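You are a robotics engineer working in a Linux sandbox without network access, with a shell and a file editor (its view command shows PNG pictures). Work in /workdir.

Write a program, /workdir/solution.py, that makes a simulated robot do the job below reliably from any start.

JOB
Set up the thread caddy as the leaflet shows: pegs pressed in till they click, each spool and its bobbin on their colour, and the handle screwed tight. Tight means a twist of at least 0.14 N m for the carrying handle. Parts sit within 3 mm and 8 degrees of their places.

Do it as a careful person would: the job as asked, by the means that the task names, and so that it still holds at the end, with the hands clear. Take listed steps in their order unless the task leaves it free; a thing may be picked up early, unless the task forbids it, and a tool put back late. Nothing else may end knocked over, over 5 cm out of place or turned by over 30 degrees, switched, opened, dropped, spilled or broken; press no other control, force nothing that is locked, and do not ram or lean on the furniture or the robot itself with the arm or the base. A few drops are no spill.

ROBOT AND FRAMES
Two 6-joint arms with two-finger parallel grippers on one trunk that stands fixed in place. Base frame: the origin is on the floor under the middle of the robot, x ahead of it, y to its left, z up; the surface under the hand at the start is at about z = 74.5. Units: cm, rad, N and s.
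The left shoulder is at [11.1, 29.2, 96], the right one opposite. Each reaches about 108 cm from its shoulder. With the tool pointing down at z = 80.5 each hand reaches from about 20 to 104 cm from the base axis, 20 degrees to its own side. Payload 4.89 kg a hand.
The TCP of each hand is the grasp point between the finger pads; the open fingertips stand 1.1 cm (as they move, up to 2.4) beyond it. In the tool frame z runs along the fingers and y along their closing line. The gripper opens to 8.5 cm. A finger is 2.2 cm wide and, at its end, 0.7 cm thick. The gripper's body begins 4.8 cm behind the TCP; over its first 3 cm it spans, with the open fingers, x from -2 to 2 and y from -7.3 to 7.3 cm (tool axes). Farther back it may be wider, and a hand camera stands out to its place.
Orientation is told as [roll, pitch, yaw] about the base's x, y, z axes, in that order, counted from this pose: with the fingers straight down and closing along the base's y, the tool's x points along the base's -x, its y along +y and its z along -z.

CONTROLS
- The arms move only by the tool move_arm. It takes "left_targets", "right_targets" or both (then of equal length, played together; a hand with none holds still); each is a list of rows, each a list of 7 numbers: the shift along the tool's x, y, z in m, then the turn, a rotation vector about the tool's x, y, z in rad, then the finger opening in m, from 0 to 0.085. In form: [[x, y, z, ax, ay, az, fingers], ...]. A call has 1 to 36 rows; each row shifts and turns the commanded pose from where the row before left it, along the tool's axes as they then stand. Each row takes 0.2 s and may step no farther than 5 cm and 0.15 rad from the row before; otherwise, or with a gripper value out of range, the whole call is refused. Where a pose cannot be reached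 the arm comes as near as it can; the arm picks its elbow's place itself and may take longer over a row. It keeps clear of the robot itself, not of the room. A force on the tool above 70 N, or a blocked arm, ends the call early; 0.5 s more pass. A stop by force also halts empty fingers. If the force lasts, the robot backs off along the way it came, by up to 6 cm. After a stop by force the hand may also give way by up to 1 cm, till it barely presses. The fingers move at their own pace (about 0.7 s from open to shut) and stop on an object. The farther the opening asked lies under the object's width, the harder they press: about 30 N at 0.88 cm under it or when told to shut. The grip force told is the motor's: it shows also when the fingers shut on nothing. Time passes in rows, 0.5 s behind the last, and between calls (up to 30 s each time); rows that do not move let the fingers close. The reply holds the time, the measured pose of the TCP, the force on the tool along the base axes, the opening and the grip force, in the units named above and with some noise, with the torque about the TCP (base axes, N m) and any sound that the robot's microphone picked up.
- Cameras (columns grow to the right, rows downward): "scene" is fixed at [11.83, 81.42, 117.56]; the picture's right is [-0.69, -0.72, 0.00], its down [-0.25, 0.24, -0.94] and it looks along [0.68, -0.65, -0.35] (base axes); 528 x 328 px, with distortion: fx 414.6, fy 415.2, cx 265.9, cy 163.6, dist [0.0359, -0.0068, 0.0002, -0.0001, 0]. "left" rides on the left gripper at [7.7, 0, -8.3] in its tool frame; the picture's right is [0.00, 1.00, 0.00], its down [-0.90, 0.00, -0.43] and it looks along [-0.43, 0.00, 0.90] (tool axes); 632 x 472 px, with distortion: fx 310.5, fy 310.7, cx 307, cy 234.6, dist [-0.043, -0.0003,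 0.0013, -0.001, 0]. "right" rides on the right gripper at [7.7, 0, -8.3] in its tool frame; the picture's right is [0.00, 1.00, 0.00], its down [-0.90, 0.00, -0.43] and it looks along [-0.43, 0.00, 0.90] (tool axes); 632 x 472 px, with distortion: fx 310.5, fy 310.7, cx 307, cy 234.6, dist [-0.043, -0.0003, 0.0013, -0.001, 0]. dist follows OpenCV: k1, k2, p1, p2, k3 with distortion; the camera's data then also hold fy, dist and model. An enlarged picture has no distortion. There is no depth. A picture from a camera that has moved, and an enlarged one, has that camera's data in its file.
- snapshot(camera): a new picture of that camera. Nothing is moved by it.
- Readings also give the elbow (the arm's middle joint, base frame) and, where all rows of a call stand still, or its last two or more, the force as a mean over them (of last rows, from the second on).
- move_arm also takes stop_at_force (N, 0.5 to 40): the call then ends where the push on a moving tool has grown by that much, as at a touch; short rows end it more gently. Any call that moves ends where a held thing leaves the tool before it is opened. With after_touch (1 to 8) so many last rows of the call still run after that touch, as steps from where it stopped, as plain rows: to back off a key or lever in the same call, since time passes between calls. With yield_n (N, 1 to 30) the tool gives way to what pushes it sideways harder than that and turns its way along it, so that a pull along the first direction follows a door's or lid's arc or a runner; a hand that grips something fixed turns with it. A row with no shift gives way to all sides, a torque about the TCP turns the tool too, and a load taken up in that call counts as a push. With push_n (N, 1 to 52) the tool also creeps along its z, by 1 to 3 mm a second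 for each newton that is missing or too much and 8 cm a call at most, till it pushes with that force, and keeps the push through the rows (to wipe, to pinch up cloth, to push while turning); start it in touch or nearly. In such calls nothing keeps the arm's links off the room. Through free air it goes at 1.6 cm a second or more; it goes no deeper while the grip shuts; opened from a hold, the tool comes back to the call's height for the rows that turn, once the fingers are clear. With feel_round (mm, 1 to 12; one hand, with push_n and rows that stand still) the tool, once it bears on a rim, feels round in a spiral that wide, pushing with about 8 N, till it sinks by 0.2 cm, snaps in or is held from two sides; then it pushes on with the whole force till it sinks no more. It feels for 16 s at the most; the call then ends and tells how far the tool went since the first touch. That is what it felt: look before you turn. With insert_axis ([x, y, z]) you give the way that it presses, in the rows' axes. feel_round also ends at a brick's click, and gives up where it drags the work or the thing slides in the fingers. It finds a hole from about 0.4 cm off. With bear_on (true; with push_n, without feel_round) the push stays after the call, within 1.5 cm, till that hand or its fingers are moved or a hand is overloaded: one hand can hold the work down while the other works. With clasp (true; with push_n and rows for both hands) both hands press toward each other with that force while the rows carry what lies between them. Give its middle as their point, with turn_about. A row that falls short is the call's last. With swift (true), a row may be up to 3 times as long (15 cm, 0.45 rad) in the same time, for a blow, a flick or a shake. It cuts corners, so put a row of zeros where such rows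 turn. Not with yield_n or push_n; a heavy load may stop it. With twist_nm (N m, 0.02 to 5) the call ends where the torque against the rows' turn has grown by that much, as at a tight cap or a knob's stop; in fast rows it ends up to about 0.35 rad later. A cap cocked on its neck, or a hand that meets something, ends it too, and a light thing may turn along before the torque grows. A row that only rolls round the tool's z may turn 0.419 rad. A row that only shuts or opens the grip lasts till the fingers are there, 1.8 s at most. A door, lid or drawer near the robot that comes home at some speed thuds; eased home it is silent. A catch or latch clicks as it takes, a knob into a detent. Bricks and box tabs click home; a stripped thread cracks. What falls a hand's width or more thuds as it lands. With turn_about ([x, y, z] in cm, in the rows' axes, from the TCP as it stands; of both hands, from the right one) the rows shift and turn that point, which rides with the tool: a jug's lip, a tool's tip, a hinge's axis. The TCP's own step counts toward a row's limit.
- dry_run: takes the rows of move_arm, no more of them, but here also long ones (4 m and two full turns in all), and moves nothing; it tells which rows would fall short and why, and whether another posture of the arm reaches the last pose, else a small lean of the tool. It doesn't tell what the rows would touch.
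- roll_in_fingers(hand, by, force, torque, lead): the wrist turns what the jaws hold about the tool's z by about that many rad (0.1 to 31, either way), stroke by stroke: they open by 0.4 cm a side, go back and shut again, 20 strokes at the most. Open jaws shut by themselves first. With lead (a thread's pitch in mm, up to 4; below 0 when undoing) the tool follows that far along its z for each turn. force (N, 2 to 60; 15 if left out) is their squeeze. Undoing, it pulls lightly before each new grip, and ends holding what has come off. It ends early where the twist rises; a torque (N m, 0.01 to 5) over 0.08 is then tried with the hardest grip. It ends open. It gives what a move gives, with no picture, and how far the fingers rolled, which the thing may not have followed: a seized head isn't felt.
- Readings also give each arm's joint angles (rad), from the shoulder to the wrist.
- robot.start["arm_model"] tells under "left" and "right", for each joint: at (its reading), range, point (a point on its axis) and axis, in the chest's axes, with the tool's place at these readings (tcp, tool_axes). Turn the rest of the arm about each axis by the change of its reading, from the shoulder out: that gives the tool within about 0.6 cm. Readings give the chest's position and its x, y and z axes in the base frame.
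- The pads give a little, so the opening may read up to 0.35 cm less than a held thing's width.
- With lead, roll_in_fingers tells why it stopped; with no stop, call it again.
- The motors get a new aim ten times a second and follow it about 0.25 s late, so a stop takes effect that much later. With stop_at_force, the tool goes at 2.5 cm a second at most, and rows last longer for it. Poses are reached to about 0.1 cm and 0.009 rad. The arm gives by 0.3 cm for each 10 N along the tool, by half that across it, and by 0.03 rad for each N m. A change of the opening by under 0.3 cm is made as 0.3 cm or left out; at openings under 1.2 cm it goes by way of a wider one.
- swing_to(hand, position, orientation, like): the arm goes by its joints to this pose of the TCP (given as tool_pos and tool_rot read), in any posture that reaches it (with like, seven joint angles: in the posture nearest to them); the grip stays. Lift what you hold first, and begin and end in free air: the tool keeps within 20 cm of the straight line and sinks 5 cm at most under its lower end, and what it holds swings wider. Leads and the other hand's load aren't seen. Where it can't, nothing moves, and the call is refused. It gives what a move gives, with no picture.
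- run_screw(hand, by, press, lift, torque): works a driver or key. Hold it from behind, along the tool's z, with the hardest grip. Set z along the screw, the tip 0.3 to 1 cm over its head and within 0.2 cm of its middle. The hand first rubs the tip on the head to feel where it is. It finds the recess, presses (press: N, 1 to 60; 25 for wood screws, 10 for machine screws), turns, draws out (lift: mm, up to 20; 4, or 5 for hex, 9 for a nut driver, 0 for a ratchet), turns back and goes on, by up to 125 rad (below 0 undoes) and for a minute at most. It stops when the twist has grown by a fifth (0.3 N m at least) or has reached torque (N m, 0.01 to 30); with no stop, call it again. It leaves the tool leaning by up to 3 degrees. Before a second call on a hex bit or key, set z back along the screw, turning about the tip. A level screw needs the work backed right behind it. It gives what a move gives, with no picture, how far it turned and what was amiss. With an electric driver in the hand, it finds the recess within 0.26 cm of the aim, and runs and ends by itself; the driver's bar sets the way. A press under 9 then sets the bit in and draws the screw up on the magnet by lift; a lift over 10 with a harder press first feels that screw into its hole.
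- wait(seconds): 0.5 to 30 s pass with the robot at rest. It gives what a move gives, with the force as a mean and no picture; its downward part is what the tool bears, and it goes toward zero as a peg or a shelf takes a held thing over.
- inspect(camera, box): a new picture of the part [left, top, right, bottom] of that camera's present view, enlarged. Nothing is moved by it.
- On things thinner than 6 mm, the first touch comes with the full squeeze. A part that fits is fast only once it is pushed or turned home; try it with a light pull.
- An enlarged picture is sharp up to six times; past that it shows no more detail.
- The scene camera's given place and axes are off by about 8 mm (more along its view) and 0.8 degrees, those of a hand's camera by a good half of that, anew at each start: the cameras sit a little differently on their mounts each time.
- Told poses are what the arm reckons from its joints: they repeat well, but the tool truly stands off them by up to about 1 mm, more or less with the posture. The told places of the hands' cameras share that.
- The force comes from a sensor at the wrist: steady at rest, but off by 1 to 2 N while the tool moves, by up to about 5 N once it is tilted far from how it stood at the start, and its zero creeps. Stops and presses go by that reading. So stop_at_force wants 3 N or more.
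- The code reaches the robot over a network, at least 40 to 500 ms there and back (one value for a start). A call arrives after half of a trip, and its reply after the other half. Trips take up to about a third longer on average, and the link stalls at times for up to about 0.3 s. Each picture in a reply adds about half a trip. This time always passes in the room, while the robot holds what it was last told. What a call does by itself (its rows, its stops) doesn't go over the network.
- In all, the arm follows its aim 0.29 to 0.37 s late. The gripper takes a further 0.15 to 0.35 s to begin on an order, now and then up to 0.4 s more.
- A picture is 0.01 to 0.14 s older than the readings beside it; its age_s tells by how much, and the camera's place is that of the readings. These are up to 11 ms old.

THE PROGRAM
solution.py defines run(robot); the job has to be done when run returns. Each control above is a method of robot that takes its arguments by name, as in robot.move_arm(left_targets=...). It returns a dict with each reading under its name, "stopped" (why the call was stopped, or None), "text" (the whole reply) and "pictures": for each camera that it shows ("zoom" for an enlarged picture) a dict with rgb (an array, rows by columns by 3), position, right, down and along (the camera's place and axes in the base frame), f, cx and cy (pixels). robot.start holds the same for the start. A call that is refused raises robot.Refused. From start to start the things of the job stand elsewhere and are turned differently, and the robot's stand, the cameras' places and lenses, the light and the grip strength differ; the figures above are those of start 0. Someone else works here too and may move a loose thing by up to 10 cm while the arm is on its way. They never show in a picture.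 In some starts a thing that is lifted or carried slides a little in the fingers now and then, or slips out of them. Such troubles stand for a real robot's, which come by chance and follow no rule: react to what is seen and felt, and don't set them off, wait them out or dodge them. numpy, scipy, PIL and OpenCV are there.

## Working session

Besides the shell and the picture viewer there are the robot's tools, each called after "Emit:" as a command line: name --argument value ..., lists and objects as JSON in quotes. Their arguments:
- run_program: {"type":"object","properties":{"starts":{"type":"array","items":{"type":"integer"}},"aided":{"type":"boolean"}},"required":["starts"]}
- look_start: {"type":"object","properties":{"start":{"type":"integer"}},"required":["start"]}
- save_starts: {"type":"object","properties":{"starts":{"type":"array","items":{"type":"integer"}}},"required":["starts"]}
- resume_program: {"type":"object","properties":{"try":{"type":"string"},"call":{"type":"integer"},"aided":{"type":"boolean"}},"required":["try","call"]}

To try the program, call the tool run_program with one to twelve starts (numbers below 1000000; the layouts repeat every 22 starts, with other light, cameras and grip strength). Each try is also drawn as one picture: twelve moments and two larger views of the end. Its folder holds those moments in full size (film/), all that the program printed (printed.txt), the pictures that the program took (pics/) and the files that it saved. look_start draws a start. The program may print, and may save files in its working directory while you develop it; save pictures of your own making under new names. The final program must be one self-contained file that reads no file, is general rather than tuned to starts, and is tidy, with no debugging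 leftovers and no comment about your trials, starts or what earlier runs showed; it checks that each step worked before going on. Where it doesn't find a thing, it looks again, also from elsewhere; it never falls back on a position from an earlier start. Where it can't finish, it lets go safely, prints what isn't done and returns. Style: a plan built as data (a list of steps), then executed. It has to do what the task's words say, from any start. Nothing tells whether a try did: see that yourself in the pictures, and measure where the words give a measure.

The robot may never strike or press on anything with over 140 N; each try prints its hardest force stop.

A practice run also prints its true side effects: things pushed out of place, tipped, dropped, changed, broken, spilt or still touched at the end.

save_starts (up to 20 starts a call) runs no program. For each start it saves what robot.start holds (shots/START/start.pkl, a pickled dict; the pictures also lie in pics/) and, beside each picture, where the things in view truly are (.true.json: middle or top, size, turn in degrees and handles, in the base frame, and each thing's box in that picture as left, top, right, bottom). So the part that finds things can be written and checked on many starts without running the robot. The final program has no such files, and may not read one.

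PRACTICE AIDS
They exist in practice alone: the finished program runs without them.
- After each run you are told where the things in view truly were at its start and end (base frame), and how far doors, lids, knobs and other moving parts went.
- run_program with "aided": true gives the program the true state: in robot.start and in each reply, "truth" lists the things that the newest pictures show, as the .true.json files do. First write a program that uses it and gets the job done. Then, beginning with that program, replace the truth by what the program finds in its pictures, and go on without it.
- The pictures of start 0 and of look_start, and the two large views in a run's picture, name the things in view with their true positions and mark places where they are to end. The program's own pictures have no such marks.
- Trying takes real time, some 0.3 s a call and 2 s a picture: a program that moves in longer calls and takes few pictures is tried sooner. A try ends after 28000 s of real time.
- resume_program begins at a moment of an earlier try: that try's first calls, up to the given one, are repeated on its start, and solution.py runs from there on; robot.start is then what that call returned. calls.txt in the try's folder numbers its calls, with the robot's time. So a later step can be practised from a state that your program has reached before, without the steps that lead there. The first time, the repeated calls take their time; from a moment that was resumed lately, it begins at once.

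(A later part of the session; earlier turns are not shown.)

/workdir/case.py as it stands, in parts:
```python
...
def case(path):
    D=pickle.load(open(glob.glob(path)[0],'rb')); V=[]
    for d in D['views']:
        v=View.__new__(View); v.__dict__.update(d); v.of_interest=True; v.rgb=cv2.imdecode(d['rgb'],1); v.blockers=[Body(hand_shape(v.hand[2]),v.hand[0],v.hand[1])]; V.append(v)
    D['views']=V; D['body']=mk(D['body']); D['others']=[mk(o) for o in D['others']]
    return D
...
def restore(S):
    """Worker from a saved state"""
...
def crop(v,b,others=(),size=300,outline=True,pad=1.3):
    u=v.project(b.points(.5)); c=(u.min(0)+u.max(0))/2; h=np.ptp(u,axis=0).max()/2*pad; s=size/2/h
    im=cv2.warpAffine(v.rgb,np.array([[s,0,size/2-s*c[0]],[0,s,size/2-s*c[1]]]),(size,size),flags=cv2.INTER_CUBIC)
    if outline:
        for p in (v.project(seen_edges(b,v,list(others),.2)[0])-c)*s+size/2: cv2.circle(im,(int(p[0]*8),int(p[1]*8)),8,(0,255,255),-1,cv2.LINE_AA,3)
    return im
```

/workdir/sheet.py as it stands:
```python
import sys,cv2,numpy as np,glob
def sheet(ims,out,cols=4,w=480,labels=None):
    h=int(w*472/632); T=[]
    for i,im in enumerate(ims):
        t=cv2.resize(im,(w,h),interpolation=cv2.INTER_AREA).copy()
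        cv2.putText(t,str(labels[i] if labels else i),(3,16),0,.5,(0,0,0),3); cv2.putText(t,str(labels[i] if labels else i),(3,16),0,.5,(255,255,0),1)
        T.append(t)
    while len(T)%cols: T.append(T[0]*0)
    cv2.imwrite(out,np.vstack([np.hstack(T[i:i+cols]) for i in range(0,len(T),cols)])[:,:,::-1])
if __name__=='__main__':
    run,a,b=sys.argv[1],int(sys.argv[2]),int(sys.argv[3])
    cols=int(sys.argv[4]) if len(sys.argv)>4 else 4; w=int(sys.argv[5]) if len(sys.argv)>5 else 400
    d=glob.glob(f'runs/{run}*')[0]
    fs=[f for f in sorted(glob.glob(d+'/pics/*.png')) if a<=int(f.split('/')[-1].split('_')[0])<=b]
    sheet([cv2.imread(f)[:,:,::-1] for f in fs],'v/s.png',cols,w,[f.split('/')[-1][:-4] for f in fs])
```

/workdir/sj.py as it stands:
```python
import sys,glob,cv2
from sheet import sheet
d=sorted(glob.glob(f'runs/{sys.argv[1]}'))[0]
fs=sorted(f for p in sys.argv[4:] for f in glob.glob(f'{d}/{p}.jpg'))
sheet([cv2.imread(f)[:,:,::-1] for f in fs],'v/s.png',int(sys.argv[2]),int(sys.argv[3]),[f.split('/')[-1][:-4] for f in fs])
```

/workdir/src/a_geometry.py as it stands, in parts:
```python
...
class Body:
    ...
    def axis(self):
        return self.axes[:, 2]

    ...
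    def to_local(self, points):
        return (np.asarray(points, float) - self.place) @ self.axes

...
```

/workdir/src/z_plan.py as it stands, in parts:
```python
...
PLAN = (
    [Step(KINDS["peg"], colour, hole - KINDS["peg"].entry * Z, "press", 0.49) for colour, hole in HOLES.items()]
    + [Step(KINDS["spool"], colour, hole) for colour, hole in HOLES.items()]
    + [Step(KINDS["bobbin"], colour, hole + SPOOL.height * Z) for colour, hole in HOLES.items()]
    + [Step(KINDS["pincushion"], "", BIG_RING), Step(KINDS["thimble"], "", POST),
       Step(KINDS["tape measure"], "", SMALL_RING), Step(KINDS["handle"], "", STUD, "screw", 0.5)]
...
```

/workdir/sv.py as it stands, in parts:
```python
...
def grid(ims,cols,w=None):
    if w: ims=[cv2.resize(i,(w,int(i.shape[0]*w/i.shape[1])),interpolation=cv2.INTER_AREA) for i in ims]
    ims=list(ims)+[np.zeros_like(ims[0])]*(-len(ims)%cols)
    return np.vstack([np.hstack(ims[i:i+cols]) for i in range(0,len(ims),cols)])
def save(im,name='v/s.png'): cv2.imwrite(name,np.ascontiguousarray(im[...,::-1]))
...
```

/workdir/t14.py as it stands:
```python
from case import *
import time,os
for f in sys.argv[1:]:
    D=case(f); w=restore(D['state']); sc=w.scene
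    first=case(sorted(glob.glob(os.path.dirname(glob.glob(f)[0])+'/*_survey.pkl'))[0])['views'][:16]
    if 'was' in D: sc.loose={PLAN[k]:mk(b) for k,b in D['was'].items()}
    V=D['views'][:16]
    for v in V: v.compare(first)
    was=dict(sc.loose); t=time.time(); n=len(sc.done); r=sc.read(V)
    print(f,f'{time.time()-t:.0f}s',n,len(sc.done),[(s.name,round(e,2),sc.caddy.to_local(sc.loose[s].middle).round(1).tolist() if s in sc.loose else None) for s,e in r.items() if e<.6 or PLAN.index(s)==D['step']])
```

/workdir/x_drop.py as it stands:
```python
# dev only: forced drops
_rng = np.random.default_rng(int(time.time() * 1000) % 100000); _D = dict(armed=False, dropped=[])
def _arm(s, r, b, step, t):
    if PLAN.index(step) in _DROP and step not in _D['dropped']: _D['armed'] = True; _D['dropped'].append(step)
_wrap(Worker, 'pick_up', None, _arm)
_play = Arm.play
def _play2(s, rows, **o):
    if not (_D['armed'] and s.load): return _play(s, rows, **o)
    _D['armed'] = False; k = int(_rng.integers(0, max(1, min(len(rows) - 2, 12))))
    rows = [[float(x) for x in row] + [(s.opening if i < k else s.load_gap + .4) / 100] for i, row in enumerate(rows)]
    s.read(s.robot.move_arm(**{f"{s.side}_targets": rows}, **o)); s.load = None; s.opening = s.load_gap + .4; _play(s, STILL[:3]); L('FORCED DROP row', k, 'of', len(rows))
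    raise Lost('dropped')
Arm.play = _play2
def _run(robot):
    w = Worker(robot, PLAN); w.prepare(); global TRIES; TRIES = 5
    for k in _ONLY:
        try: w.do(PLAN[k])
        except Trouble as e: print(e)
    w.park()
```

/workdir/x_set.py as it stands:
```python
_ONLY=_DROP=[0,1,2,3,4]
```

Emit:
run_program --starts '[0,5,9,16]' --aided true

```text
start 0: the program ran to its end; ended at 824 s after 382 calls; force stops 0; side effects: none; picture: runs/023_start0/film.png
truly, at the start (base frame, cm): red spool middle [65.6, 53.8, 77.4], turned -105.0 degrees; red bobbin middle [59.4, -19.9, 75.1], turned -117.0 degrees; yellow spool middle [60.0, 54.2, 77.4], turned 124.0 degrees; yellow bobbin middle [62.2, -12.4, 75.8], turned 118.0 degrees; green spool middle [71.4, 51.2, 77.4], turned 126.0 degrees; green bobbin middle [81.9, -25.2, 75.8], turned -22.0 degrees; blue spool middle [75.4, 31.3, 77.4], turned -14.0 degrees; blue bobbin middle [66.3, -24.1, 75.8], turned -115.0 degrees; purple spool middle [68.2, 31.7, 77.4], turned 20.0 degrees; purple bobbin middle [75.6, -11.8, 75.8], turned 33.0 degrees; pincushion middle [87.6, 50.7, 77.2], turned 143.0 degrees; thimble middle [89.6, -7.6, 76.4], turned -127.0 degrees; tape measure middle [87.4, -15.2, 76.3], turned 137.0 degrees; spool peg middle [62.6, 20.5, 79.4], turned -85.0 degrees; spool peg middle [63.0, 16.0, 79.4], turned -85.0 degrees; spool peg middle [63.3, 11.5, 79.4], turned -85.0 degrees
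truly, at the end (base frame, cm): red spool middle [65.6, 53.8, 77.4], turned -105.0 degrees; red bobbin middle [59.4, -19.9, 75.1], turned -117.0 degrees; yellow spool middle [60.0, 54.2, 77.4], turned 124.0 degrees; yellow bobbin middle [62.2, -12.4, 75.8], turned 118.0 degrees; green spool middle [71.4, 51.2, 77.4], turned 126.0 degrees; green bobbin middle [81.9, -25.2, 75.8], turned -22.0 degrees; blue spool middle [75.4, 31.3, 77.4], turned -14.0 degrees; blue bobbin middle [66.3, -24.1, 75.8], turned -115.0 degrees; purple spool middle [68.2, 31.7, 77.4], turned 20.0 degrees; purple bobbin middle [75.6, -11.8, 75.8], turned 33.0 degrees; pincushion middle [87.6, 50.7, 77.2], turned 143.0 degrees; thimble middle [89.6, -7.6, 76.4], turned -127.0 degrees; tape measure middle [87.4, -15.2, 76.3], turned 137.0 degrees; spool peg middle [81.6, 24.7, 81.5], turned 9.0 degrees; spool peg middle [82.1, 18.9, 81.6], turned -118.0 degrees; spool peg middle [82.6, 13.1, 81.5], turned -40.0 degrees
The peg of the red hole: dropped.
The peg of the yellow hole: dropped.
The peg of the green hole: dropped.
The peg of the blue hole: dropped.
The peg of the purple hole: dropped.
done 5 real 1982 cpu 111

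start 5: the program ran to its end; ended at 1531 s after 694 calls; force stops 0; side effects: none; picture: runs/023_start5/film.png
truly, at the start (base frame, cm): red spool middle [55.0, 21.6, 77.4], turned 167.0 degrees; red bobbin middle [42.6, -34.0, 75.8], turned -92.0 degrees; yellow spool middle [59.2, 39.6, 76.7], turned 78.0 degrees; yellow bobbin middle [44.2, -15.6, 75.8], turned -164.0 degrees; green spool middle [55.7, 12.2, 77.4], turned -132.0 degrees; green bobbin middle [51.3, -37.2, 75.8], turned 88.0 degrees; blue spool middle [62.1, 10.0, 77.4], turned -68.0 degrees; blue bobbin middle [37.8, -42.4, 75.8], turned 110.0 degrees; purple spool middle [66.4, 23.1, 77.4], turned -82.0 degrees; purple bobbin middle [63.6, -29.6, 75.8], turned 179.0 degrees; pincushion middle [78.0, 19.4, 77.2], turned 63.0 degrees; thimble middle [67.8, -32.5, 76.4], turned -122.0 degrees; tape measure middle [59.9, -47.3, 76.3], turned -75.0 degrees; spool peg middle [52.4, 2.5, 79.4], turned -104.0 degrees; spool peg middle [51.3, -1.9, 79.4], turned -104.0 degrees; spool peg middle [50.3, -6.3, 79.4], turned -104.0 degrees
truly, at the end (base frame, cm): red spool middle [55.0, 21.6, 77.4], turned 167.0 degrees; red bobbin middle [42.6, -34.0, 75.8], turned -92.0 degrees; yellow spool middle [59.2, 39.6, 76.7], turned 78.0 degrees; yellow bobbin middle [44.2, -15.6, 75.8], turned -164.0 degrees; green spool middle [55.7, 12.2, 77.4], turned -132.0 degrees; green bobbin middle [51.3, -37.2, 75.8], turned 88.0 degrees; blue spool middle [62.1, 10.0, 77.4], turned -68.0 degrees; blue bobbin middle [37.8, -42.4, 75.8], turned 110.0 degrees; purple spool middle [66.4, 23.1, 77.4], turned -82.0 degrees; purple bobbin middle [63.6, -29.6, 75.8], turned 179.0 degrees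; pincushion middle [78.0, 19.4, 77.2], turned 63.0 degrees; thimble middle [67.8, -32.5, 76.4], turned -122.0 degrees; tape measure middle [59.9, -47.3, 76.3], turned -75.0 degrees; spool peg middle [69.0, -10.9, 81.6], turned -148.0 degrees; spool peg middle [67.7, -16.5, 81.5], turned -44.0 degrees; spool peg middle [63.7, -10.6, 78.6], turned 25.0 degrees
The peg of the red hole: dropped.
The peg of the red hole: it is not where it was.
The peg of the red hole: there is no way to take it.
The peg of the red hole: it is not where it was.
The peg of the red hole: there is no way to take it.
gave up on the peg of the red hole
The peg of the yellow hole: it is not where it was.
The peg of the yellow hole: there is no way to take it.
The peg of the yellow hole: it is not where it was.
The peg of the yellow hole: it is not where it was.
The peg of the yellow hole: dropped.
gave up on the peg of the yellow hole
The peg of the green hole: dropped.
The peg of the blue hole: dropped.
The peg of the blue hole: it is not where it was.
The peg of the purple hole: dropped.
The peg of the purple hole: there is no way to take it.
The peg of the purple hole: there is no way to take it.
The peg of the purple hole: there is no way to take it.
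done 3 real 3424 cpu 545

start 9: the program ran to its end; ended at 913 s after 427 calls; force stops 0; side effects: none; picture: runs/023_start9/film.png
truly, at the start (base frame, cm): red spool middle [74.0, 35.5, 77.4], turned 111.0 degrees; red bobbin middle [80.8, -31.2, 75.8], turned 150.0 degrees; yellow spool middle [61.2, 51.0, 77.4], turned -63.0 degrees; yellow bobbin middle [76.0, -33.2, 75.8], turned 104.0 degrees; green spool middle [53.7, 43.3, 77.4], turned 140.0 degrees; green bobbin middle [65.1, -11.3, 75.1], turned 92.0 degrees; blue spool middle [69.7, 43.0, 77.4], turned -130.0 degrees; blue bobbin middle [89.9, -17.6, 75.8], turned -86.0 degrees; purple spool middle [61.4, 11.4, 77.4], turned -118.0 degrees; purple bobbin middle [90.0, -9.7, 75.8], turned -64.0 degrees; pincushion middle [80.1, 46.0, 77.2], turned 106.0 degrees; thimble middle [88.2, -5.4, 76.4], turned 100.0 degrees; tape measure middle [97.2, -15.3, 76.3], turned 110.0 degrees; spool peg middle [64.8, 17.5, 79.4], turned -77.0 degrees; spool peg middle [65.8, 13.1, 79.4], turned -77.0 degrees; spool peg middle [66.8, 8.7, 79.4], turned -77.0 degrees
truly, at the end (base frame, cm): red spool middle [74.0, 35.5, 77.4], turned 111.0 degrees; red bobbin middle [80.8, -31.2, 75.8], turned 150.0 degrees; yellow spool middle [61.2, 51.0, 77.4], turned -63.0 degrees; yellow bobbin middle [76.0, -33.2, 75.8], turned 104.0 degrees; green spool middle [53.7, 43.3, 77.4], turned 140.0 degrees; green bobbin middle [65.1, -11.3, 75.1], turned 92.0 degrees; blue spool middle [69.7, 43.0, 77.4], turned -130.0 degrees; blue bobbin middle [89.9, -17.6, 75.8], turned -86.0 degrees; purple spool middle [61.4, 11.4, 77.4], turned -118.0 degrees; purple bobbin middle [90.0, -9.7, 75.8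], turned -64.0 degrees; pincushion middle [80.1, 46.0, 77.2], turned 106.0 degrees; thimble middle [88.2, -5.4, 76.4], turned 100.0 degrees; tape measure middle [97.2, -15.3, 76.3], turned 110.0 degrees; spool peg middle [83.0, 24.4, 81.5], turned -47.0 degrees; spool peg middle [84.3, 18.8, 81.5], turned -166.0 degrees; spool peg middle [85.7, 13.1, 81.5], turned 132.0 degrees
The peg of the red hole: dropped.
The peg of the yellow hole: dropped.
The peg of the green hole: dropped.
The peg of the blue hole: dropped.
The peg of the purple hole: dropped.
done 5 real 2386 cpu 189

start 16: the program ran to its end; ended at 2316 s after 895 calls; force stops 0; side effects: none; picture: runs/023_start16/film.png
truly, at the start (base frame, cm): red spool middle [66.9, 57.7, 76.0], turned -4.0 degrees; red bobbin middle [61.2, -23.3, 75.8], turned 45.0 degrees; yellow spool middle [54.9, 57.0, 76.0], turned 8.0 degrees; yellow bobbin middle [69.2, -24.5, 75.8], turned -138.0 degrees; green spool middle [51.8, 25.8, 77.4], turned -114.0 degrees; green bobbin middle [54.2, -22.3, 75.8], turned -108.0 degrees; blue spool middle [56.2, 33.0, 77.4], turned 130.0 degrees; blue bobbin middle [49.8, -16.2, 75.5], turned 20.0 degrees; purple spool middle [66.9, 35.5, 77.4], turned -178.0 degrees; purple bobbin middle [80.4, -0.7, 75.8], turned 102.0 degrees; pincushion middle [79.2, 52.0, 77.2], turned 44.0 degrees; thimble middle [76.0, -11.7, 76.4], turned -143.0 degrees; tape measure middle [81.3, -22.0, 76.3], turned 152.0 degrees; spool peg middle [54.5, 20.1, 79.4], turned -89.0 degrees; spool peg middle [54.7, 15.6, 79.4], turned -89.0 degrees; spool peg middle [54.8, 11.1, 79.4], turned -89.0 degrees
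truly, at the end (base frame, cm): red spool middle [66.9, 57.7, 76.0], turned -4.0 degrees; red bobbin middle [61.2, -23.3, 75.8], turned 45.0 degrees; yellow spool middle [54.9, 57.0, 76.0], turned 8.0 degrees; yellow bobbin middle [69.2, -24.5, 75.8], turned -138.0 degrees; green spool middle [51.8, 25.8, 77.4], turned -114.0 degrees; green bobbin middle [54.3, -22.3, 75.8], turned -108.0 degrees; blue spool middle [56.2, 33.0, 77.4], turned 130.0 degrees; blue bobbin middle [49.7, -16.2, 75.5], turned 21.0 degrees; purple spool middle [66.9, 35.5, 77.4], turned -178.0 degrees; purple bobbin middle [80.4, -0.7, 75.8], turned 102.0 degrees; pincushion middle [79.2, 52.0, 77.2], turned 44.0 degrees; thimble middle [76.0, -11.7, 76.4], turned -143.0 degrees; tape measure middle [81.4, -22.0, 76.3], turned 152.0 degrees; spool peg middle [73.9, 17.4, 81.5], turned -118.0 degrees; spool peg middle [74.4, 0.0, 81.5], turned 1.0 degrees; spool peg middle [74.1, 11.6, 81.6], turned 107.0 degrees
The peg of the red hole: dropped.
The peg of the red hole: it is not where it was.
The peg of the red hole: there is no way to take it.
The peg of the red hole: it is not where it was.
The peg of the red hole: there is no way to take it.
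gave up on the peg of the red hole
The peg of the yellow hole: it is not where it was.
The peg of the yellow hole: there is no way to take it.
The peg of the yellow hole: dropped.
The peg of the yellow hole: the fingers met something on their way.
The peg of the green hole: dropped.
The peg of the green hole: it does not go onto its seat.
The peg of the green hole: it is not where it was.
The peg of the blue hole: dropped.
The peg of the purple hole: dropped.
The peg of the purple hole: it is not where it was.
The peg of the purple hole: it is not where it was.
The peg of the purple hole: it is not where it was.
done 4 real 5567 cpu 917
```

```bash
cd /workdir
grep -v "caddy \|there e\|   call" runs/023_start0/log.txt | cut -c1-200 | sed -n 4,40p
```

```text
86s == peg of the red hole call 48 real 187
117s  look l moved [-0.02  0.01  0.05]  e 0.92
117s  pick l[0.1 h0.0 p0.1/0.0 q0.0/0.0] lean 0.00 grip 4.1,1.9 at [-19.3   9.1   4.3] ax [-0. -0.  1.] z 80.20
136s FORCED DROP row 8 of 13
136s TROUBLE in go call 61 dropped
170s read 16 pics 13s  peg of the red hole e0.51 at[-2.4 10.2  4.3] 
209s  look l moved [-0.02  0.04  0.  ]  e 0.87
209s  look l moved [-2.41 -0.14 -0.85]  e 0.87
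209s  pick l[10.1 h3.0 p2.0/0.6 q5.2/0.6] lean 0.63 grip 3.9,0.14 at [-4.8 10.2  3.5] ax [ 0.95 -0.02  0.31] z 81.09
227s  load 104 shift(tool) [-0.04  0.03 -0.05] turn [0.003, 0.002] sup 0.91 
229s  load 106 shift(tool) [ 0.06 -0.    0.04] turn [0.002, -0.004] sup 0.90 
237s  seated, off [-0.03  0.09  0.61]
254s == peg of the yellow hole call 117 real 606
262s  look l moved [0.   0.04 0.03]  e 0.92
262s  pick l[0.1 h0.0 p0.1/0.0 q0.0/0.0] lean 0.00 grip 4.1,1.9 at [-19.3   4.5   4.2] ax [-0. -0.  1.] z 80.19
279s FORCED DROP row 1 of 9
279s TROUBLE in go call 129 dropped
314s read 16 pics 10s  peg of the yellow hole e0.73 at[-14.2   5.    1.7] 
343s  look l moved [ 0.04 -0.01 -0.01]  e 0.87
343s  pick l[10.0 h2.5 p2.3/0.6 q5.2/0.6] lean 0.63 grip 7.0,0.6 at [-14.1   5.    1.7] ax [0.92 0.11 0.38] z 79.93
362s  load 168 shift(tool) [ 0.03 -0.    0.02] turn [0.001, 0.0] sup 0.75 
364s  load 170 shift(tool) [-0.03 -0.01  0.01] turn [0.001, 0.001] sup 0.78 
372s  seated, off [-0.02 -0.01  0.51]
389s == peg of the green hole call 181 real 926
397s  look l moved [ 0.01  0.02 -0.03] err[0.07 0.02 0.01] tilt 0.2/0 e 0.93
397s  pick l[0.1 h0.0 p0.1/0.0 q0.0/0.0] lean 0.00 grip 4.1,1.9 at [-19.3  -0.    4.2] ax [-0. -0.  1.] z 80.16
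414s FORCED DROP row 2 of 9
414s TROUBLE in go call 193 dropped
452s read 16 pics 9s  peg of the green hole e0.78 at[-12.1  -0.    2.3] err[ 0.05 -0.04 -0.02] tilt 89.9/90
480s  look l moved [ 0.01 -0.   -0.  ] err[ 0.06 -0.04 -0.02] tilt 90.0/90 e 0.89
480s  pick l[12.8 h3.0 p2.6/0.8 q7.2/0.8] lean 0.79 grip 3.9,0.14 at [-12.1  -0.    2.3] ax [1.   0.05 0.  ] z 79.78
507s  load 235 shift(tool) [0.07 0.03 0.05] turn [0.002, 0.001] sup 0.86 err[ 0.02  0.01 -0.01] tilt 0.4/0
509s  load 237 shift(tool) [ 0.   -0.02 -0.03] turn [-0.001, -0.002] sup 0.84 err[0.01 0.02 0.03] tilt 0.3/0
516s  seated, off [-0.02 -0.01  0.73]
537s == peg of the blue hole call 249 real 1275
544s  look l moved [0.09 0.09 0.03]  e 0.93
544s  pick l[0.1 h0.0 p0.1/0.0 q0.0/0.0] lean 0.00 grip 4.1,1.9 at [-19.3  -4.5   4.3] ax [-0. -0.  1.] z 80.20
```

```bash
cd /workdir && for s in 5 16; do echo "--- $s"; grep "==\|TROUBLE\|read\|look\|pick" runs/023_start$s/log.txt | grep -v "p0.1/0.0\|p0.0/0.0\|dropped" | cut -c1-190; done
```

```text
--- 5
69s read 16 pics 15s  
69s == peg of the red hole call 46 real 158
96s  look r moved [-0.11 -0.02  0.02]  e 0.90
140s read 16 pics 6s  peg of the red hole e0.77 at[-18.5   4.1   3.7] 
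167s TROUBLE in look call 88 it is not where it was
197s read 16 pics 6s  
235s  look r moved [-0.09 -0.06  0.14]  e 0.84
260s  look l moved [0.07 0.11 0.38]  e 0.91
260s TROUBLE in attempt call 123 there is no way to take it
300s read 16 pics 5s  peg of the red hole e0.90 at[-18.5   4.1   3.7] 
323s TROUBLE in look call 153 it is not where it was
357s read 16 pics 6s  
395s  look l moved [0.02 0.07 0.42]  e 0.88
419s  look r moved [-0.04 -0.09  0.17]  e 0.93
419s TROUBLE in attempt call 188 there is no way to take it
431s TROUBLE in do call 189 gave up on the peg of the red hole
431s == peg of the yellow hole call 189 real 925
448s TROUBLE in look call 193 it is not where it was
482s read 16 pics 5s  
517s  look l moved [-0.    0.03  0.42]  e 0.91
540s  look r moved [-0.06 -0.08  0.11]  e 0.94
540s TROUBLE in attempt call 228 there is no way to take it
577s read 16 pics 5s  peg of the yellow hole e0.85 at[-18.6   4.1   3.6] 
603s TROUBLE in look call 258 it is not where it was
633s read 16 pics 5s  
658s TROUBLE in look call 288 it is not where it was
692s read 16 pics 11s  peg of the yellow hole e0.75 at[-8.8 10.1  3.1] 
715s  look l moved [-0.01  0.02  0.  ]  e 0.83
715s  pick l[12.3 h3.0 p4.1/0.9 q5.2/0.6] lean -0.63 grip 3.9,0.14 at [-8.8 10.1  3.1] ax [-1.  -0.1 -0. ] z 80.47
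741s TROUBLE in do call 330 gave up on the peg of the yellow hole
741s == peg of the green hole call 330 real 1532
748s  look l moved [0.03 0.07 0.14] err[0.1  0.13 0.07] tilt 0.3/0 e 0.87
792s read 16 pics 20s  peg of the red hole e0.81 at[-18.4   4.1   3.6]  | peg of the yellow hole e0.76 at[-5.2 -0.9  3.3] err[ 0.11 -0.02 -0.08] tilt 72.9/73 | peg of the green hole e0.73 at
828s  look l moved [-0.01  0.04  0.06]  e 0.82
828s  pick l[12.6 h3.0 p4.5/1.0 q5.2/0.6] lean 0.63 grip 3.9,0.14 at [-7.   9.4  3.2] ax [0.94 0.34 0.  ] z 80.44
870s == peg of the blue hole call 394 real 1880
877s  look l moved [0.18 0.12 0.01]  e 0.87
921s read 16 pics 6s  peg of the blue hole e0.78 at[-18.5   4.    3.7] 
945s TROUBLE in look call 436 it is not where it was
979s read 16 pics 5s  peg of the red hole e0.89 at[-18.4   4.1   3.3] 
1006s  look l moved [0.02 0.02 0.17]  e 0.86
1030s  look r moved [-0.11 -0.08  0.41]  e 0.93
1030s  pick r[5.6 h4.0 p0.8/0.2 q0.9/0.2] lean 0.16 grip 7.0,0.14 at [-19.3   4.5   4.3] ax [-0. -0.  1.] z 84.86
1072s == peg of the purple hole call 493 real 2387
1079s  look r moved [0.01 0.02 0.02]  e 0.92
1124s read 16 pics 17s  peg of the red hole e0.71 at[-24.3  -8.2   0.3]  | peg of the purple hole e0.52 at[ 5.9 15.3 -0.1] 
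1178s  look r moved [ 4.31 -2.72 -5.91]  e 0.58
1178s  look r moved [3.54 0.96 0.15]  e 0.58
1199s  look l moved [-0.13  0.28  0.33]  e 0.66
1199s TROUBLE in attempt call 545 there is no way to take it
1233s read 16 pics 5s  
1262s  look r moved [ 0.03 -0.2   0.07]  e 0.62
1285s  look l moved [-0.02  0.09  0.07]  e 0.71
1285s TROUBLE in attempt call 580 there is no way to take it
1319s read 16 pics 6s  
1350s  look r moved [ 0.08 -0.33 -0.16]  e 0.57
1372s  look l moved [-0.09  0.35  0.35]  e 0.69
1372s TROUBLE in attempt call 615 there is no way to take it
1408s read 16 pics 6s  
1444s read 32 pics 41s  peg of the purple hole e0.72 at[-13.7  -4.9   1.8] 
1483s  look l moved [0.04 0.09 0.13]  e 0.83
1483s  pick l[9.4 h2.5 p1.7/0.5 q5.2/0.6] lean 0.63 grip 7.0,0.6 at [-13.7  -4.8   1.9] ax [0.91 0.04 0.41] z 80.21
--- 16
82s read 16 pics 22s  
82s == peg of the red hole call 46 real 189
120s  look l moved [-0.1   0.02  0.04]  e 0.91
172s read 16 pics 6s  peg of the red hole e0.94 at[-18.7   4.3   3.8] 
210s TROUBLE in look call 89 it is not where it was
250s read 16 pics 5s  
287s  look l moved [-0.11  0.02  0.79]  e 0.94
312s  look r moved [ 0.01 -0.06 -0.06]  e 0.93
312s TROUBLE in attempt call 124 there is no way to take it
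356s read 16 pics 5s  
393s TROUBLE in look call 154 it is not where it was
431s read 16 pics 5s  
467s  look r moved [-0.07 -0.04  0.39]  e 0.84
491s  look l moved [-0.03  0.1   0.58]  e 0.94
491s TROUBLE in attempt call 189 there is no way to take it
504s TROUBLE in do call 190 gave up on the peg of the red hole
504s == peg of the yellow hole call 190 real 1046
531s TROUBLE in look call 194 it is not where it was
568s read 16 pics 4s  
602s  look r moved [-0.12 -0.07  0.27]  e 0.93
624s  look l moved [0.01 0.09 0.05]  e 0.92
624s TROUBLE in attempt call 229 there is no way to take it
670s read 16 pics 8s  peg of the yellow hole e0.72 at[6.2 9.  0.3] 
713s  look l moved [ 0.03 -0.04 -0.02]  e 0.81
713s  pick l>lie[9.1 h4.0 p5.0/0.0 q0.1/0.0] lean 1.57 grip 3.9,0.18 at [6.2 8.9 0.3] ax [0.2  0.98 0.  ] z 76.68
800s read 16 pics 5s  peg of the yellow hole e0.60 at[-18.5   4.1   3.9] 
842s read 32 pics 43s  peg of the yellow hole e0.65 at[ 4.4 18.1  0.4] 
909s read 48 pics 23s  
973s read 64 pics 33s  
1013s  look l moved [ 0.   -0.05  0.  ]  e 0.86
1013s  pick l>lie[3.5 h2.5 p1.0/0.0 q0.0/0.0] lean -1.57 grip 5.5,0.14 at [ 4.5 18.2  0.3] ax [-0.09 -1.   -0.01] z 77.79
1056s TROUBLE in pick_up call 382 the fingers met something on their way
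1093s read 16 pics 11s  peg of the yellow hole e0.63 at[ 6.3 15.8  0.4] 
1141s read 32 pics 31s  
1180s  look l moved [ 0.   -0.1  -0.06]  e 0.86
1180s  pick l>lie[9.1 h4.0 p5.0/0.0 q0.1/0.0] lean 1.57 grip 3.9,0.18 at [ 6.5 15.8  0.3] ax [0.1  0.99 0.  ] z 76.68
1246s  look l moved [-0.06 -0.04 -0.01]  e 0.88
1246s  pick l[11.7 h3.0 p3.6/0.9 q5.2/0.6] lean 0.63 grip 3.9,0.14 at [-3.3 34.2  0.3] ax [-0.95  0.32  0.01] z 77.62
1304s == peg of the green hole call 481 real 2956
1312s  look l moved [ 0.07  0.23 -0.08] err[-0.02  0.1   0.04] tilt 0.2/0 e 0.94
1365s read 16 pics 11s  peg of the green hole e0.67 at[-5.4  2.   3. ] err[-1.06 -0.32 -0.56] tilt 70.4/70
1393s  look l moved [0.45 0.22 0.36] err[-0.61 -0.11 -0.2 ] tilt 70.3/70 e 0.75
1393s  pick l[10.2 h1.0 p2.0/0.4 q7.2/0.8] lean 0.79 grip 4.1,1.1 at [-4.9  2.2  3.4] ax [0.9  0.28 0.34] z 80.10
1522s TROUBLE in seat call 561 it does not go onto its seat
1576s read 16 pics 6s  peg of the green hole e0.94 at[-18.8   4.3   3.7] 
1612s TROUBLE in look call 595 it is not where it was
1652s read 16 pics 5s  
1696s read 32 pics 48s  peg of the green hole e0.66 at[ -5.2 -22.8   0.3] err[-0.09 -0.07  0.04] tilt 89.0/90
1735s  look r moved [0.05 0.03 0.02] err[-0.04 -0.04  0.05] tilt 88.7/90 e 0.76
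1735s  pick r[12.9 h3.0 p2.6/0.8 q7.3/0.8] lean -0.79 grip 3.9,0.14 at [ -5.2 -22.8   0.4] ax [-0.96 -0.27 -0.02] z 77.83
1789s == peg of the blue hole call 674 real 4378
1797s  look r moved [ 0.06  0.05 -0.05]  e 0.93
1849s read 16 pics 10s  peg of the blue hole e0.73 at[-3.3 -5.7  3.8] 
1872s  look l moved [-0.01  0.03  0.09]  e 0.93
1872s  pick l[10.7 h2.0 p3.5/0.5 q5.2/0.6] lean 0.63 grip 7.0,0.6 at [-3.3 -5.6  3.9] ax [ 0.9  -0.05  0.42] z 82.03
1919s == peg of the purple hole call 737 real 4687
1926s  look l moved [ 0.1   0.13 -0.03]  e 0.94
1980s read 16 pics 5s  peg of the purple hole e0.90 at[-18.7   4.2   3.5] 
2015s TROUBLE in look call 779 it is not where it was
2056s read 16 pics 5s  
2100s TROUBLE in look call 810 it is not where it was
2139s read 16 pics 5s  
2184s TROUBLE in look call 842 it is not where it was
2224s read 16 pics 4s  
2257s  look l moved [-0.05 -0.    0.65]  e 0.93
2257s  pick l[16.9 h5.0 p6.7/0.6 q5.2/0.6] lean -0.63 grip 7.0,0.14 at [-19.3   4.6   4.3] ax [-0. -0.  1.] z 84.99
```

```bash
cd /workdir && awk '/^1013s  pick/,/^1093s/' runs/023_start16/log.txt | cut -c1-200; awk '/^1393s  pick/,/^1576s/' runs/023_start16/log.txt | cut -c1-220; ls runs/023_start16/ | grep jpg | awk '$1>"0370" && $1<"0570"' | tr '\n' ' '; python sj.py '023_start16' 3 420 '0382_trouble.jpg' '038[0-1]_trouble.jpg' '052*_look.jpg' '053*_look.jpg' '054*_load.jpg'
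```

```text
1013s  pick l>lie[3.5 h2.5 p1.0/0.0 q0.0/0.0] lean -1.57 grip 5.5,0.14 at [ 4.5 18.2  0.3] ax [-0.09 -1.   -0.01] z 77.79
1046s  there e 0.86 [-0.    0.03 -0.02]
1053s    call 380 move {'stop_a': 3.5} z 78.09 F [-0.3  0.1  1.4] Mz 0.0 gap 3.28 TOUCH 
1056s TROUBLE in pick_up call 382 the fingers met something on their way
1093s  caddy [ 0.04  0.13 -0.  ] yaw -0.000 sup 0.66
1393s  pick l[10.2 h1.0 p2.0/0.4 q7.2/0.8] lean 0.79 grip 4.1,1.1 at [-4.9  2.2  3.4] ax [0.9  0.28 0.34] z 80.10
1399s  there e 0.76 [ 0.03  0.   -0.03]
1404s  there e 0.73 [ 0.   -0.01 -0.07]
1412s  load 532 shift(tool) [-0.62  0.02 -0.28] turn [0.003, -0.011] sup 0.66 err[ 0.13  0.16 -0.06] tilt 1.2/1
1412s  caddy [0.01 0.04 0.  ] yaw 0.007 sup 0.97
1415s  load 534 shift(tool) [ 0.01  0.02 -0.04] turn [0.001, -0.002] sup 0.58 err[ 0.18  0.14 -0.05] tilt 0.3/1
1415s  caddy [-0.03  0.02 -0.  ] yaw 0.002 sup 0.95
1420s    call 536 move {'stop_a': 7} z 83.12 F [-0.3  0.8  0.2] Mz -0.09 gap 0.59 TOUCH 
1439s    call 538 move {'push_n': 10, 'feel_r': 2} z 82.97 F [ 3.6 -0.7  7.2] Mz -0.13 gap 0.56  the left tool went since the first touch: [-0.02, 0.05, -0.14]
1441s  load 541 shift(tool) [-0.04 -0.02  0.02] turn [0.008, 0.002] sup 0.80 err[ 0.03  0.15 -0.2 ] tilt 0.9/5
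1441s  caddy [ 0.01 -0.03 -0.  ] yaw 0.000 sup 0.96
1446s    call 543 move {'stop_a': 7} z 82.98 F [0.6 0.4 0.2] Mz -0.05 gap 0.56 TOUCH 
1466s    call 545 move {'push_n': 10, 'feel_r': 3} z 82.7 F [-3.1 -3.   6.9] Mz -0.09 gap 0.59  the left tool went since the first touch: [-0.11, -0.04, -0.29]
1468s  load 548 shift(tool) [-0.21  0.02 -0.16] turn [0.008, 0.03] sup 0.68 err[-0.23 -0.01 -0.04] tilt 2.1/18
1468s  caddy [ 0.02  0.01 -0.  ] yaw 0.000 sup 0.96
1473s    call 550 move {'stop_a': 7} z 82.64 F [0.1 0.1 0. ] Mz -0.02 gap 0.56 TOUCH 
1492s    call 552 move {'push_n': 10, 'feel_r': 5} z 81.48 F [-4.8  1.9  7.2] Mz -0.08 gap 0.56  the left tool went since the first touch: [0.33, 0.43, -1.16]
1495s  load 555 shift(tool) [-0.34 -0.05 -0.36] turn [0.002, 0.005] sup 0.47 err[-1.   -0.24  1.05] tilt 0.1/55
1495s  caddy [-0.06 -0.02 -0.  ] yaw 0.000 sup 0.90
1501s    call 557 move {'stop_a': 7} z 81.5 F [0.4 0.8 0.1] Mz -0.1 gap 0.56 TOUCH 
1520s    call 559 move {'push_n': 10, 'feel_r': 5} z 81.46 F [5.2 0.2 7.1] Mz -0.07 gap 0.56  the left tool went since the first touch: [-0.24, -0.52, -0.01]
1522s TROUBLE in seat call 561 it does not go onto its seat
1522s  put aside
1576s  caddy [ 0.01 -0.04  0.  ] yaw -0.008 sup 0.71
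0374_look.jpg 0376_look.jpg 0378_trouble.jpg 0435_look.jpg 0437_look.jpg 0448_load.jpg 0455_look.jpg 0457_look.jpg 0468_load.jpg 0470_load.jpg 0483_look.jpg 0485_look.jpg 0489_trouble.jpg 0522_look.jpg 0524_look.jpg 0532_load.jpg 0534_load.jpg 0541_load.jpg 0548_load.jpg 0555_load.jpg 0555_trouble.jpg Traceback (most recent call last):
  File "/workdir/sj.py", line 5, in <module>
    sheet([cv2.imread(f)[:,:,::-1] for f in fs],'v/s.png',int(sys.argv[2]),int(sys.argv[3]),[f.split('/')[-1][:-4] for f in fs])
    ~~~~~^^^^^^^^^^^^^^^^^^^^^^^^^^^^^^^^^^^^^^^^^^^^^^^^^^^^^^^^^^^^^^^^^^^^^^^^^^^^^^^^^^^^^^^^^^^^^^^^^^^^^^^^^^^^^^^^^^^^^^^
  File "/workdir/sheet.py", line 9, in sheet
    cv2.imwrite(out,np.vstack([np.hstack(T[i:i+cols]) for i in range(0,len(T),cols)])[:,:,::-1])
                    ~~~~~~~~~^^^^^^^^^^^^^^^^^^^^^^^^^^^^^^^^^^^^^^^^^^^^^^^^^^^^^^^^
    return _nx.concatenate(arrs, 0, dtype=dtype, casting=casting)
           ~~~~~~~~~~~~~~~^^^^^^^^^^^^^^^^^^^^^^^^^^^^^^^^^^^^^^^
ValueError: need at least one array to concatenate
```

View /workdir/v/s.png

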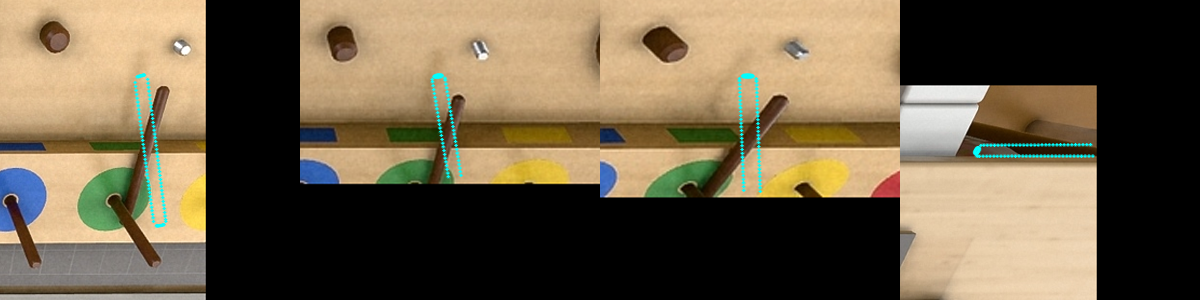

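```bash
cd /workdir && cat sj.py; python sj.py '023_start16' 3 420 '0376_look*' '0378_tr*' '0522_l*' '0524_l*' '0532_l*' '0534_l*' '0541_l*' '0548_l*' '0555_l*'
```

```text
import sys,glob,cv2
from sheet import sheet
d=sorted(glob.glob(f'runs/{sys.argv[1]}'))[0]
fs=sorted(f for p in sys.argv[4:] for f in glob.glob(f'{d}/{p}.jpg'))
sheet([cv2.imread(f)[:,:,::-1] for f in fs],'v/s.png',int(sys.argv[2]),int(sys.argv[3]),[f.split('/')[-1][:-4] for f in fs])
```

View /workdir/v/s.png

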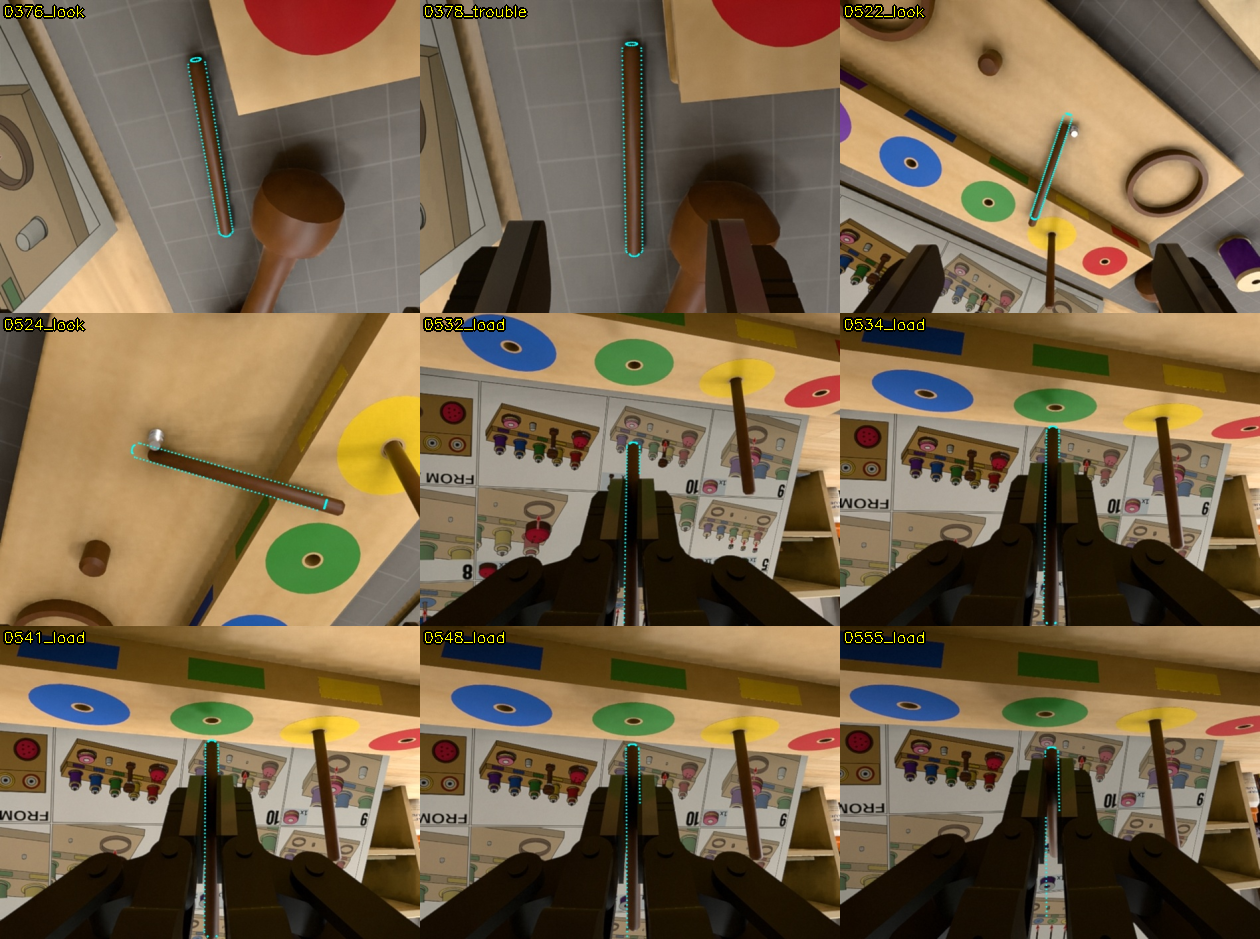

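```bash
cd /workdir && for f in runs/02[123]_*/log.txt; do awk -v F=$(basename $(dirname $f)) '/ == /{st=$3" "$4" "$5" "$6} /feel_r/{s=$0; sub(/.*Mz/,"",s); print F, st, "z0",z, "z1",$10, substr(s,1,150)} /TOUCH/{z=$8}' $f; done | sed 's/the \(left\|right\) tool went since the first touch//' | cut -c1-220; echo; cat runs/02[123]_*/log.txt | awk '/ == /{st=($3=="peg")?"peg":($4=="spool"||$4=="bobbin")?$4:$3} /seated, off/{s=$NF; gsub(/[\[\]]/,"",s); if(s==""){s=$(NF-1)}; a[st]=a[st]" "s} END{for(k in a) print k, a[k]}'
```

```text
022_start43 peg of the green z0 83.08 z1 82.63  0.02 gap 0.55  : [0.01, 0.06, -0.27]
022_start45 peg of the yellow z0 82.9 z1 82.52  0.03 gap 0.55  : [-0.01, -0.02, -0.29]
022_start46 peg of the yellow z0 90.05 z1 90.04  0.02 gap 0.59  : [0.05, -0.14, -0.01]
022_start46 peg of the yellow z0 90.04 z1 90.01  0.03 gap 0.59  : [-0.01, 0.29, -0.02]
022_start52 peg of the purple z0 83.23 z1 82.69  0.02 gap 0.57  : [-0.03, 0.0, -0.5]
023_start16 peg of the green z0 83.12 z1 82.97  -0.13 gap 0.56  : [-0.02, 0.05, -0.14]
023_start16 peg of the green z0 82.98 z1 82.7  -0.09 gap 0.59  : [-0.11, -0.04, -0.29]
023_start16 peg of the green z0 82.64 z1 81.48  -0.08 gap 0.56  : [0.33, 0.43, -1.16]
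023_start16 peg of the green z0 81.5 z1 81.46  -0.07 gap 0.56  : [-0.24, -0.52, -0.01]
023_start9 peg of the purple z0 84.93 z1 84.3  0.03 gap 0.61  : [-0.01, 0.0, -0.59]

tape  0.13 0.13 0.12 0.15 0.14
thimble  0.07 0.06 0.08 0.05 0.05
bobbin  -0.08 -0.06 -0.1 -0.05 -0.08 -0.05 -0.08 -0.09 -0.03 -0.08 -0.06 -0.08 -0.09 -0.08 -0.11 -0.1 -0.08 -0.04 -0.06 -0.04 -0.11 -0.08 -0.04 -0.14 -0.07 -0.08 -0.08 -0.07 -0.08 -0.05
spool  0.02 0.06 0.05 0. 0.06 0.01 0.03 0.02 0.04 0.02 0.01 0.04 0.01 0. -0.02 0. 0.08 -0. -0.01 -0. -0. 0.03 0.01 0.01 0.02 -0.03 0.01 -0.06 -0.01 0.03
pincushion  0.11 0.09 0.1 0.07 0.08 0.08
peg  0.58 0.55 0.64 0.55 0.58 0.76 0.48 0.58 0.51 0.62 0.55 0.58 0.68 0.43 0.63 0.52 0.58 0.55 0.37 0.57 0.58 0.55 0.29 0.48 0.71 0.53 0.58 0.44 0.44 0.43 0.57 0.75 0.78 0.69 0.7 0.56 0.48 0.41 0.61 0.51 0.73 0.48 0.47 0.53 0.64 0.49 0.49 0.47 0.42 0.75 0.57 0.56 0.59 0.62 0.31
handle  0.46 0.45 0.4 0.4 0.45
```

```bash
cd /workdir && for f in runs/023_*/log.txt; do awk -v F=$(basename $(dirname $f)) '/ pick /{z=$NF; d=$0; sub(/.*lean/,"lean",d); sub(/ z .*/,"",d); p=1} /stop_a.: 3.5/&&p{printf "%s %.2f %s gap %s\n",F,$8-z,d,$(NF-1); p=0}' $f; done; cat > t16.py <<'EOF'
from case import *
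D=case('runs/023_start16/0378_trouble.pkl'); w=restore(D['state']); sc=w.scene; h=sc.loose[PLAN[18]]
print(sc.caddy.to_local(h.middle), h.axis@sc.caddy.axes)
save(grid([crop(v,h,size=450,pad=1.1) for v in D['views']],2))
EOF
python t16.py
```

```text
023_start0 -0.13 lean 0.79 grip 3.9,0.14 at [-12.1  -0.    2.3] ax [1.   0.05 0.  ] gap 3.33
023_start0 -0.16 lean -0.63 grip 3.9,0.14 at [-0.8 -5.1  4.1] ax [-1.   -0.09  0.  ] gap 3.33
023_start16 -0.37 lean 1.57 grip 3.9,0.18 at [6.2 8.9 0.3] ax [0.2  0.98 0.  ] gap 8.51
023_start16 0.30 lean -1.57 grip 5.5,0.14 at [ 4.5 18.2  0.3] ax [-0.09 -1.   -0.01] gap 3.28
023_start16 -0.37 lean 1.57 grip 3.9,0.18 at [ 6.5 15.8  0.3] ax [0.1  0.99 0.  ] gap 8.51
023_start16 -0.16 lean 0.63 grip 3.9,0.14 at [-3.3 34.2  0.3] ax [-0.95  0.32  0.01] gap 3.25
023_start16 -0.20 lean -0.79 grip 3.9,0.14 at [ -5.2 -22.8   0.4] ax [-0.96 -0.27 -0.02] gap 3.28
023_start5 -0.19 lean -0.63 grip 3.9,0.14 at [-8.8 10.1  3.1] ax [-1.  -0.1 -0. ] gap 3.32
023_start9 -0.20 lean -0.63 grip 3.9,0.14 at [-8.7 10.1  3.2] ax [-0.99 -0.11 -0.  ] gap 3.31
023_start9 -0.19 lean 1.57 grip 5.5,0.14 at [1.9 5.8 4.1] ax [ 1.   -0.01  0.  ] gap 3.28
023_start9 -0.09 lean 0.63 grip 3.9,0.14 at [-16.9 -20.6   0.3] ax [ 0.29 -0.96  0.  ] gap 3.31
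023_start9 -0.12 lean 1.73 grip 5.5,0.14 at [-7.5 -5.7  2.3] ax [0.93 0.36 0.  ] gap 2.12
023_start9 -0.08 lean 0.63 grip 3.9,0.14 at [-15.8 -28.9   0.3] ax [ 0.3  -0.95 -0.  ] gap 3.28
[ 3.35 24.03  1.61] [-0.42 -0.9   0.05]
```

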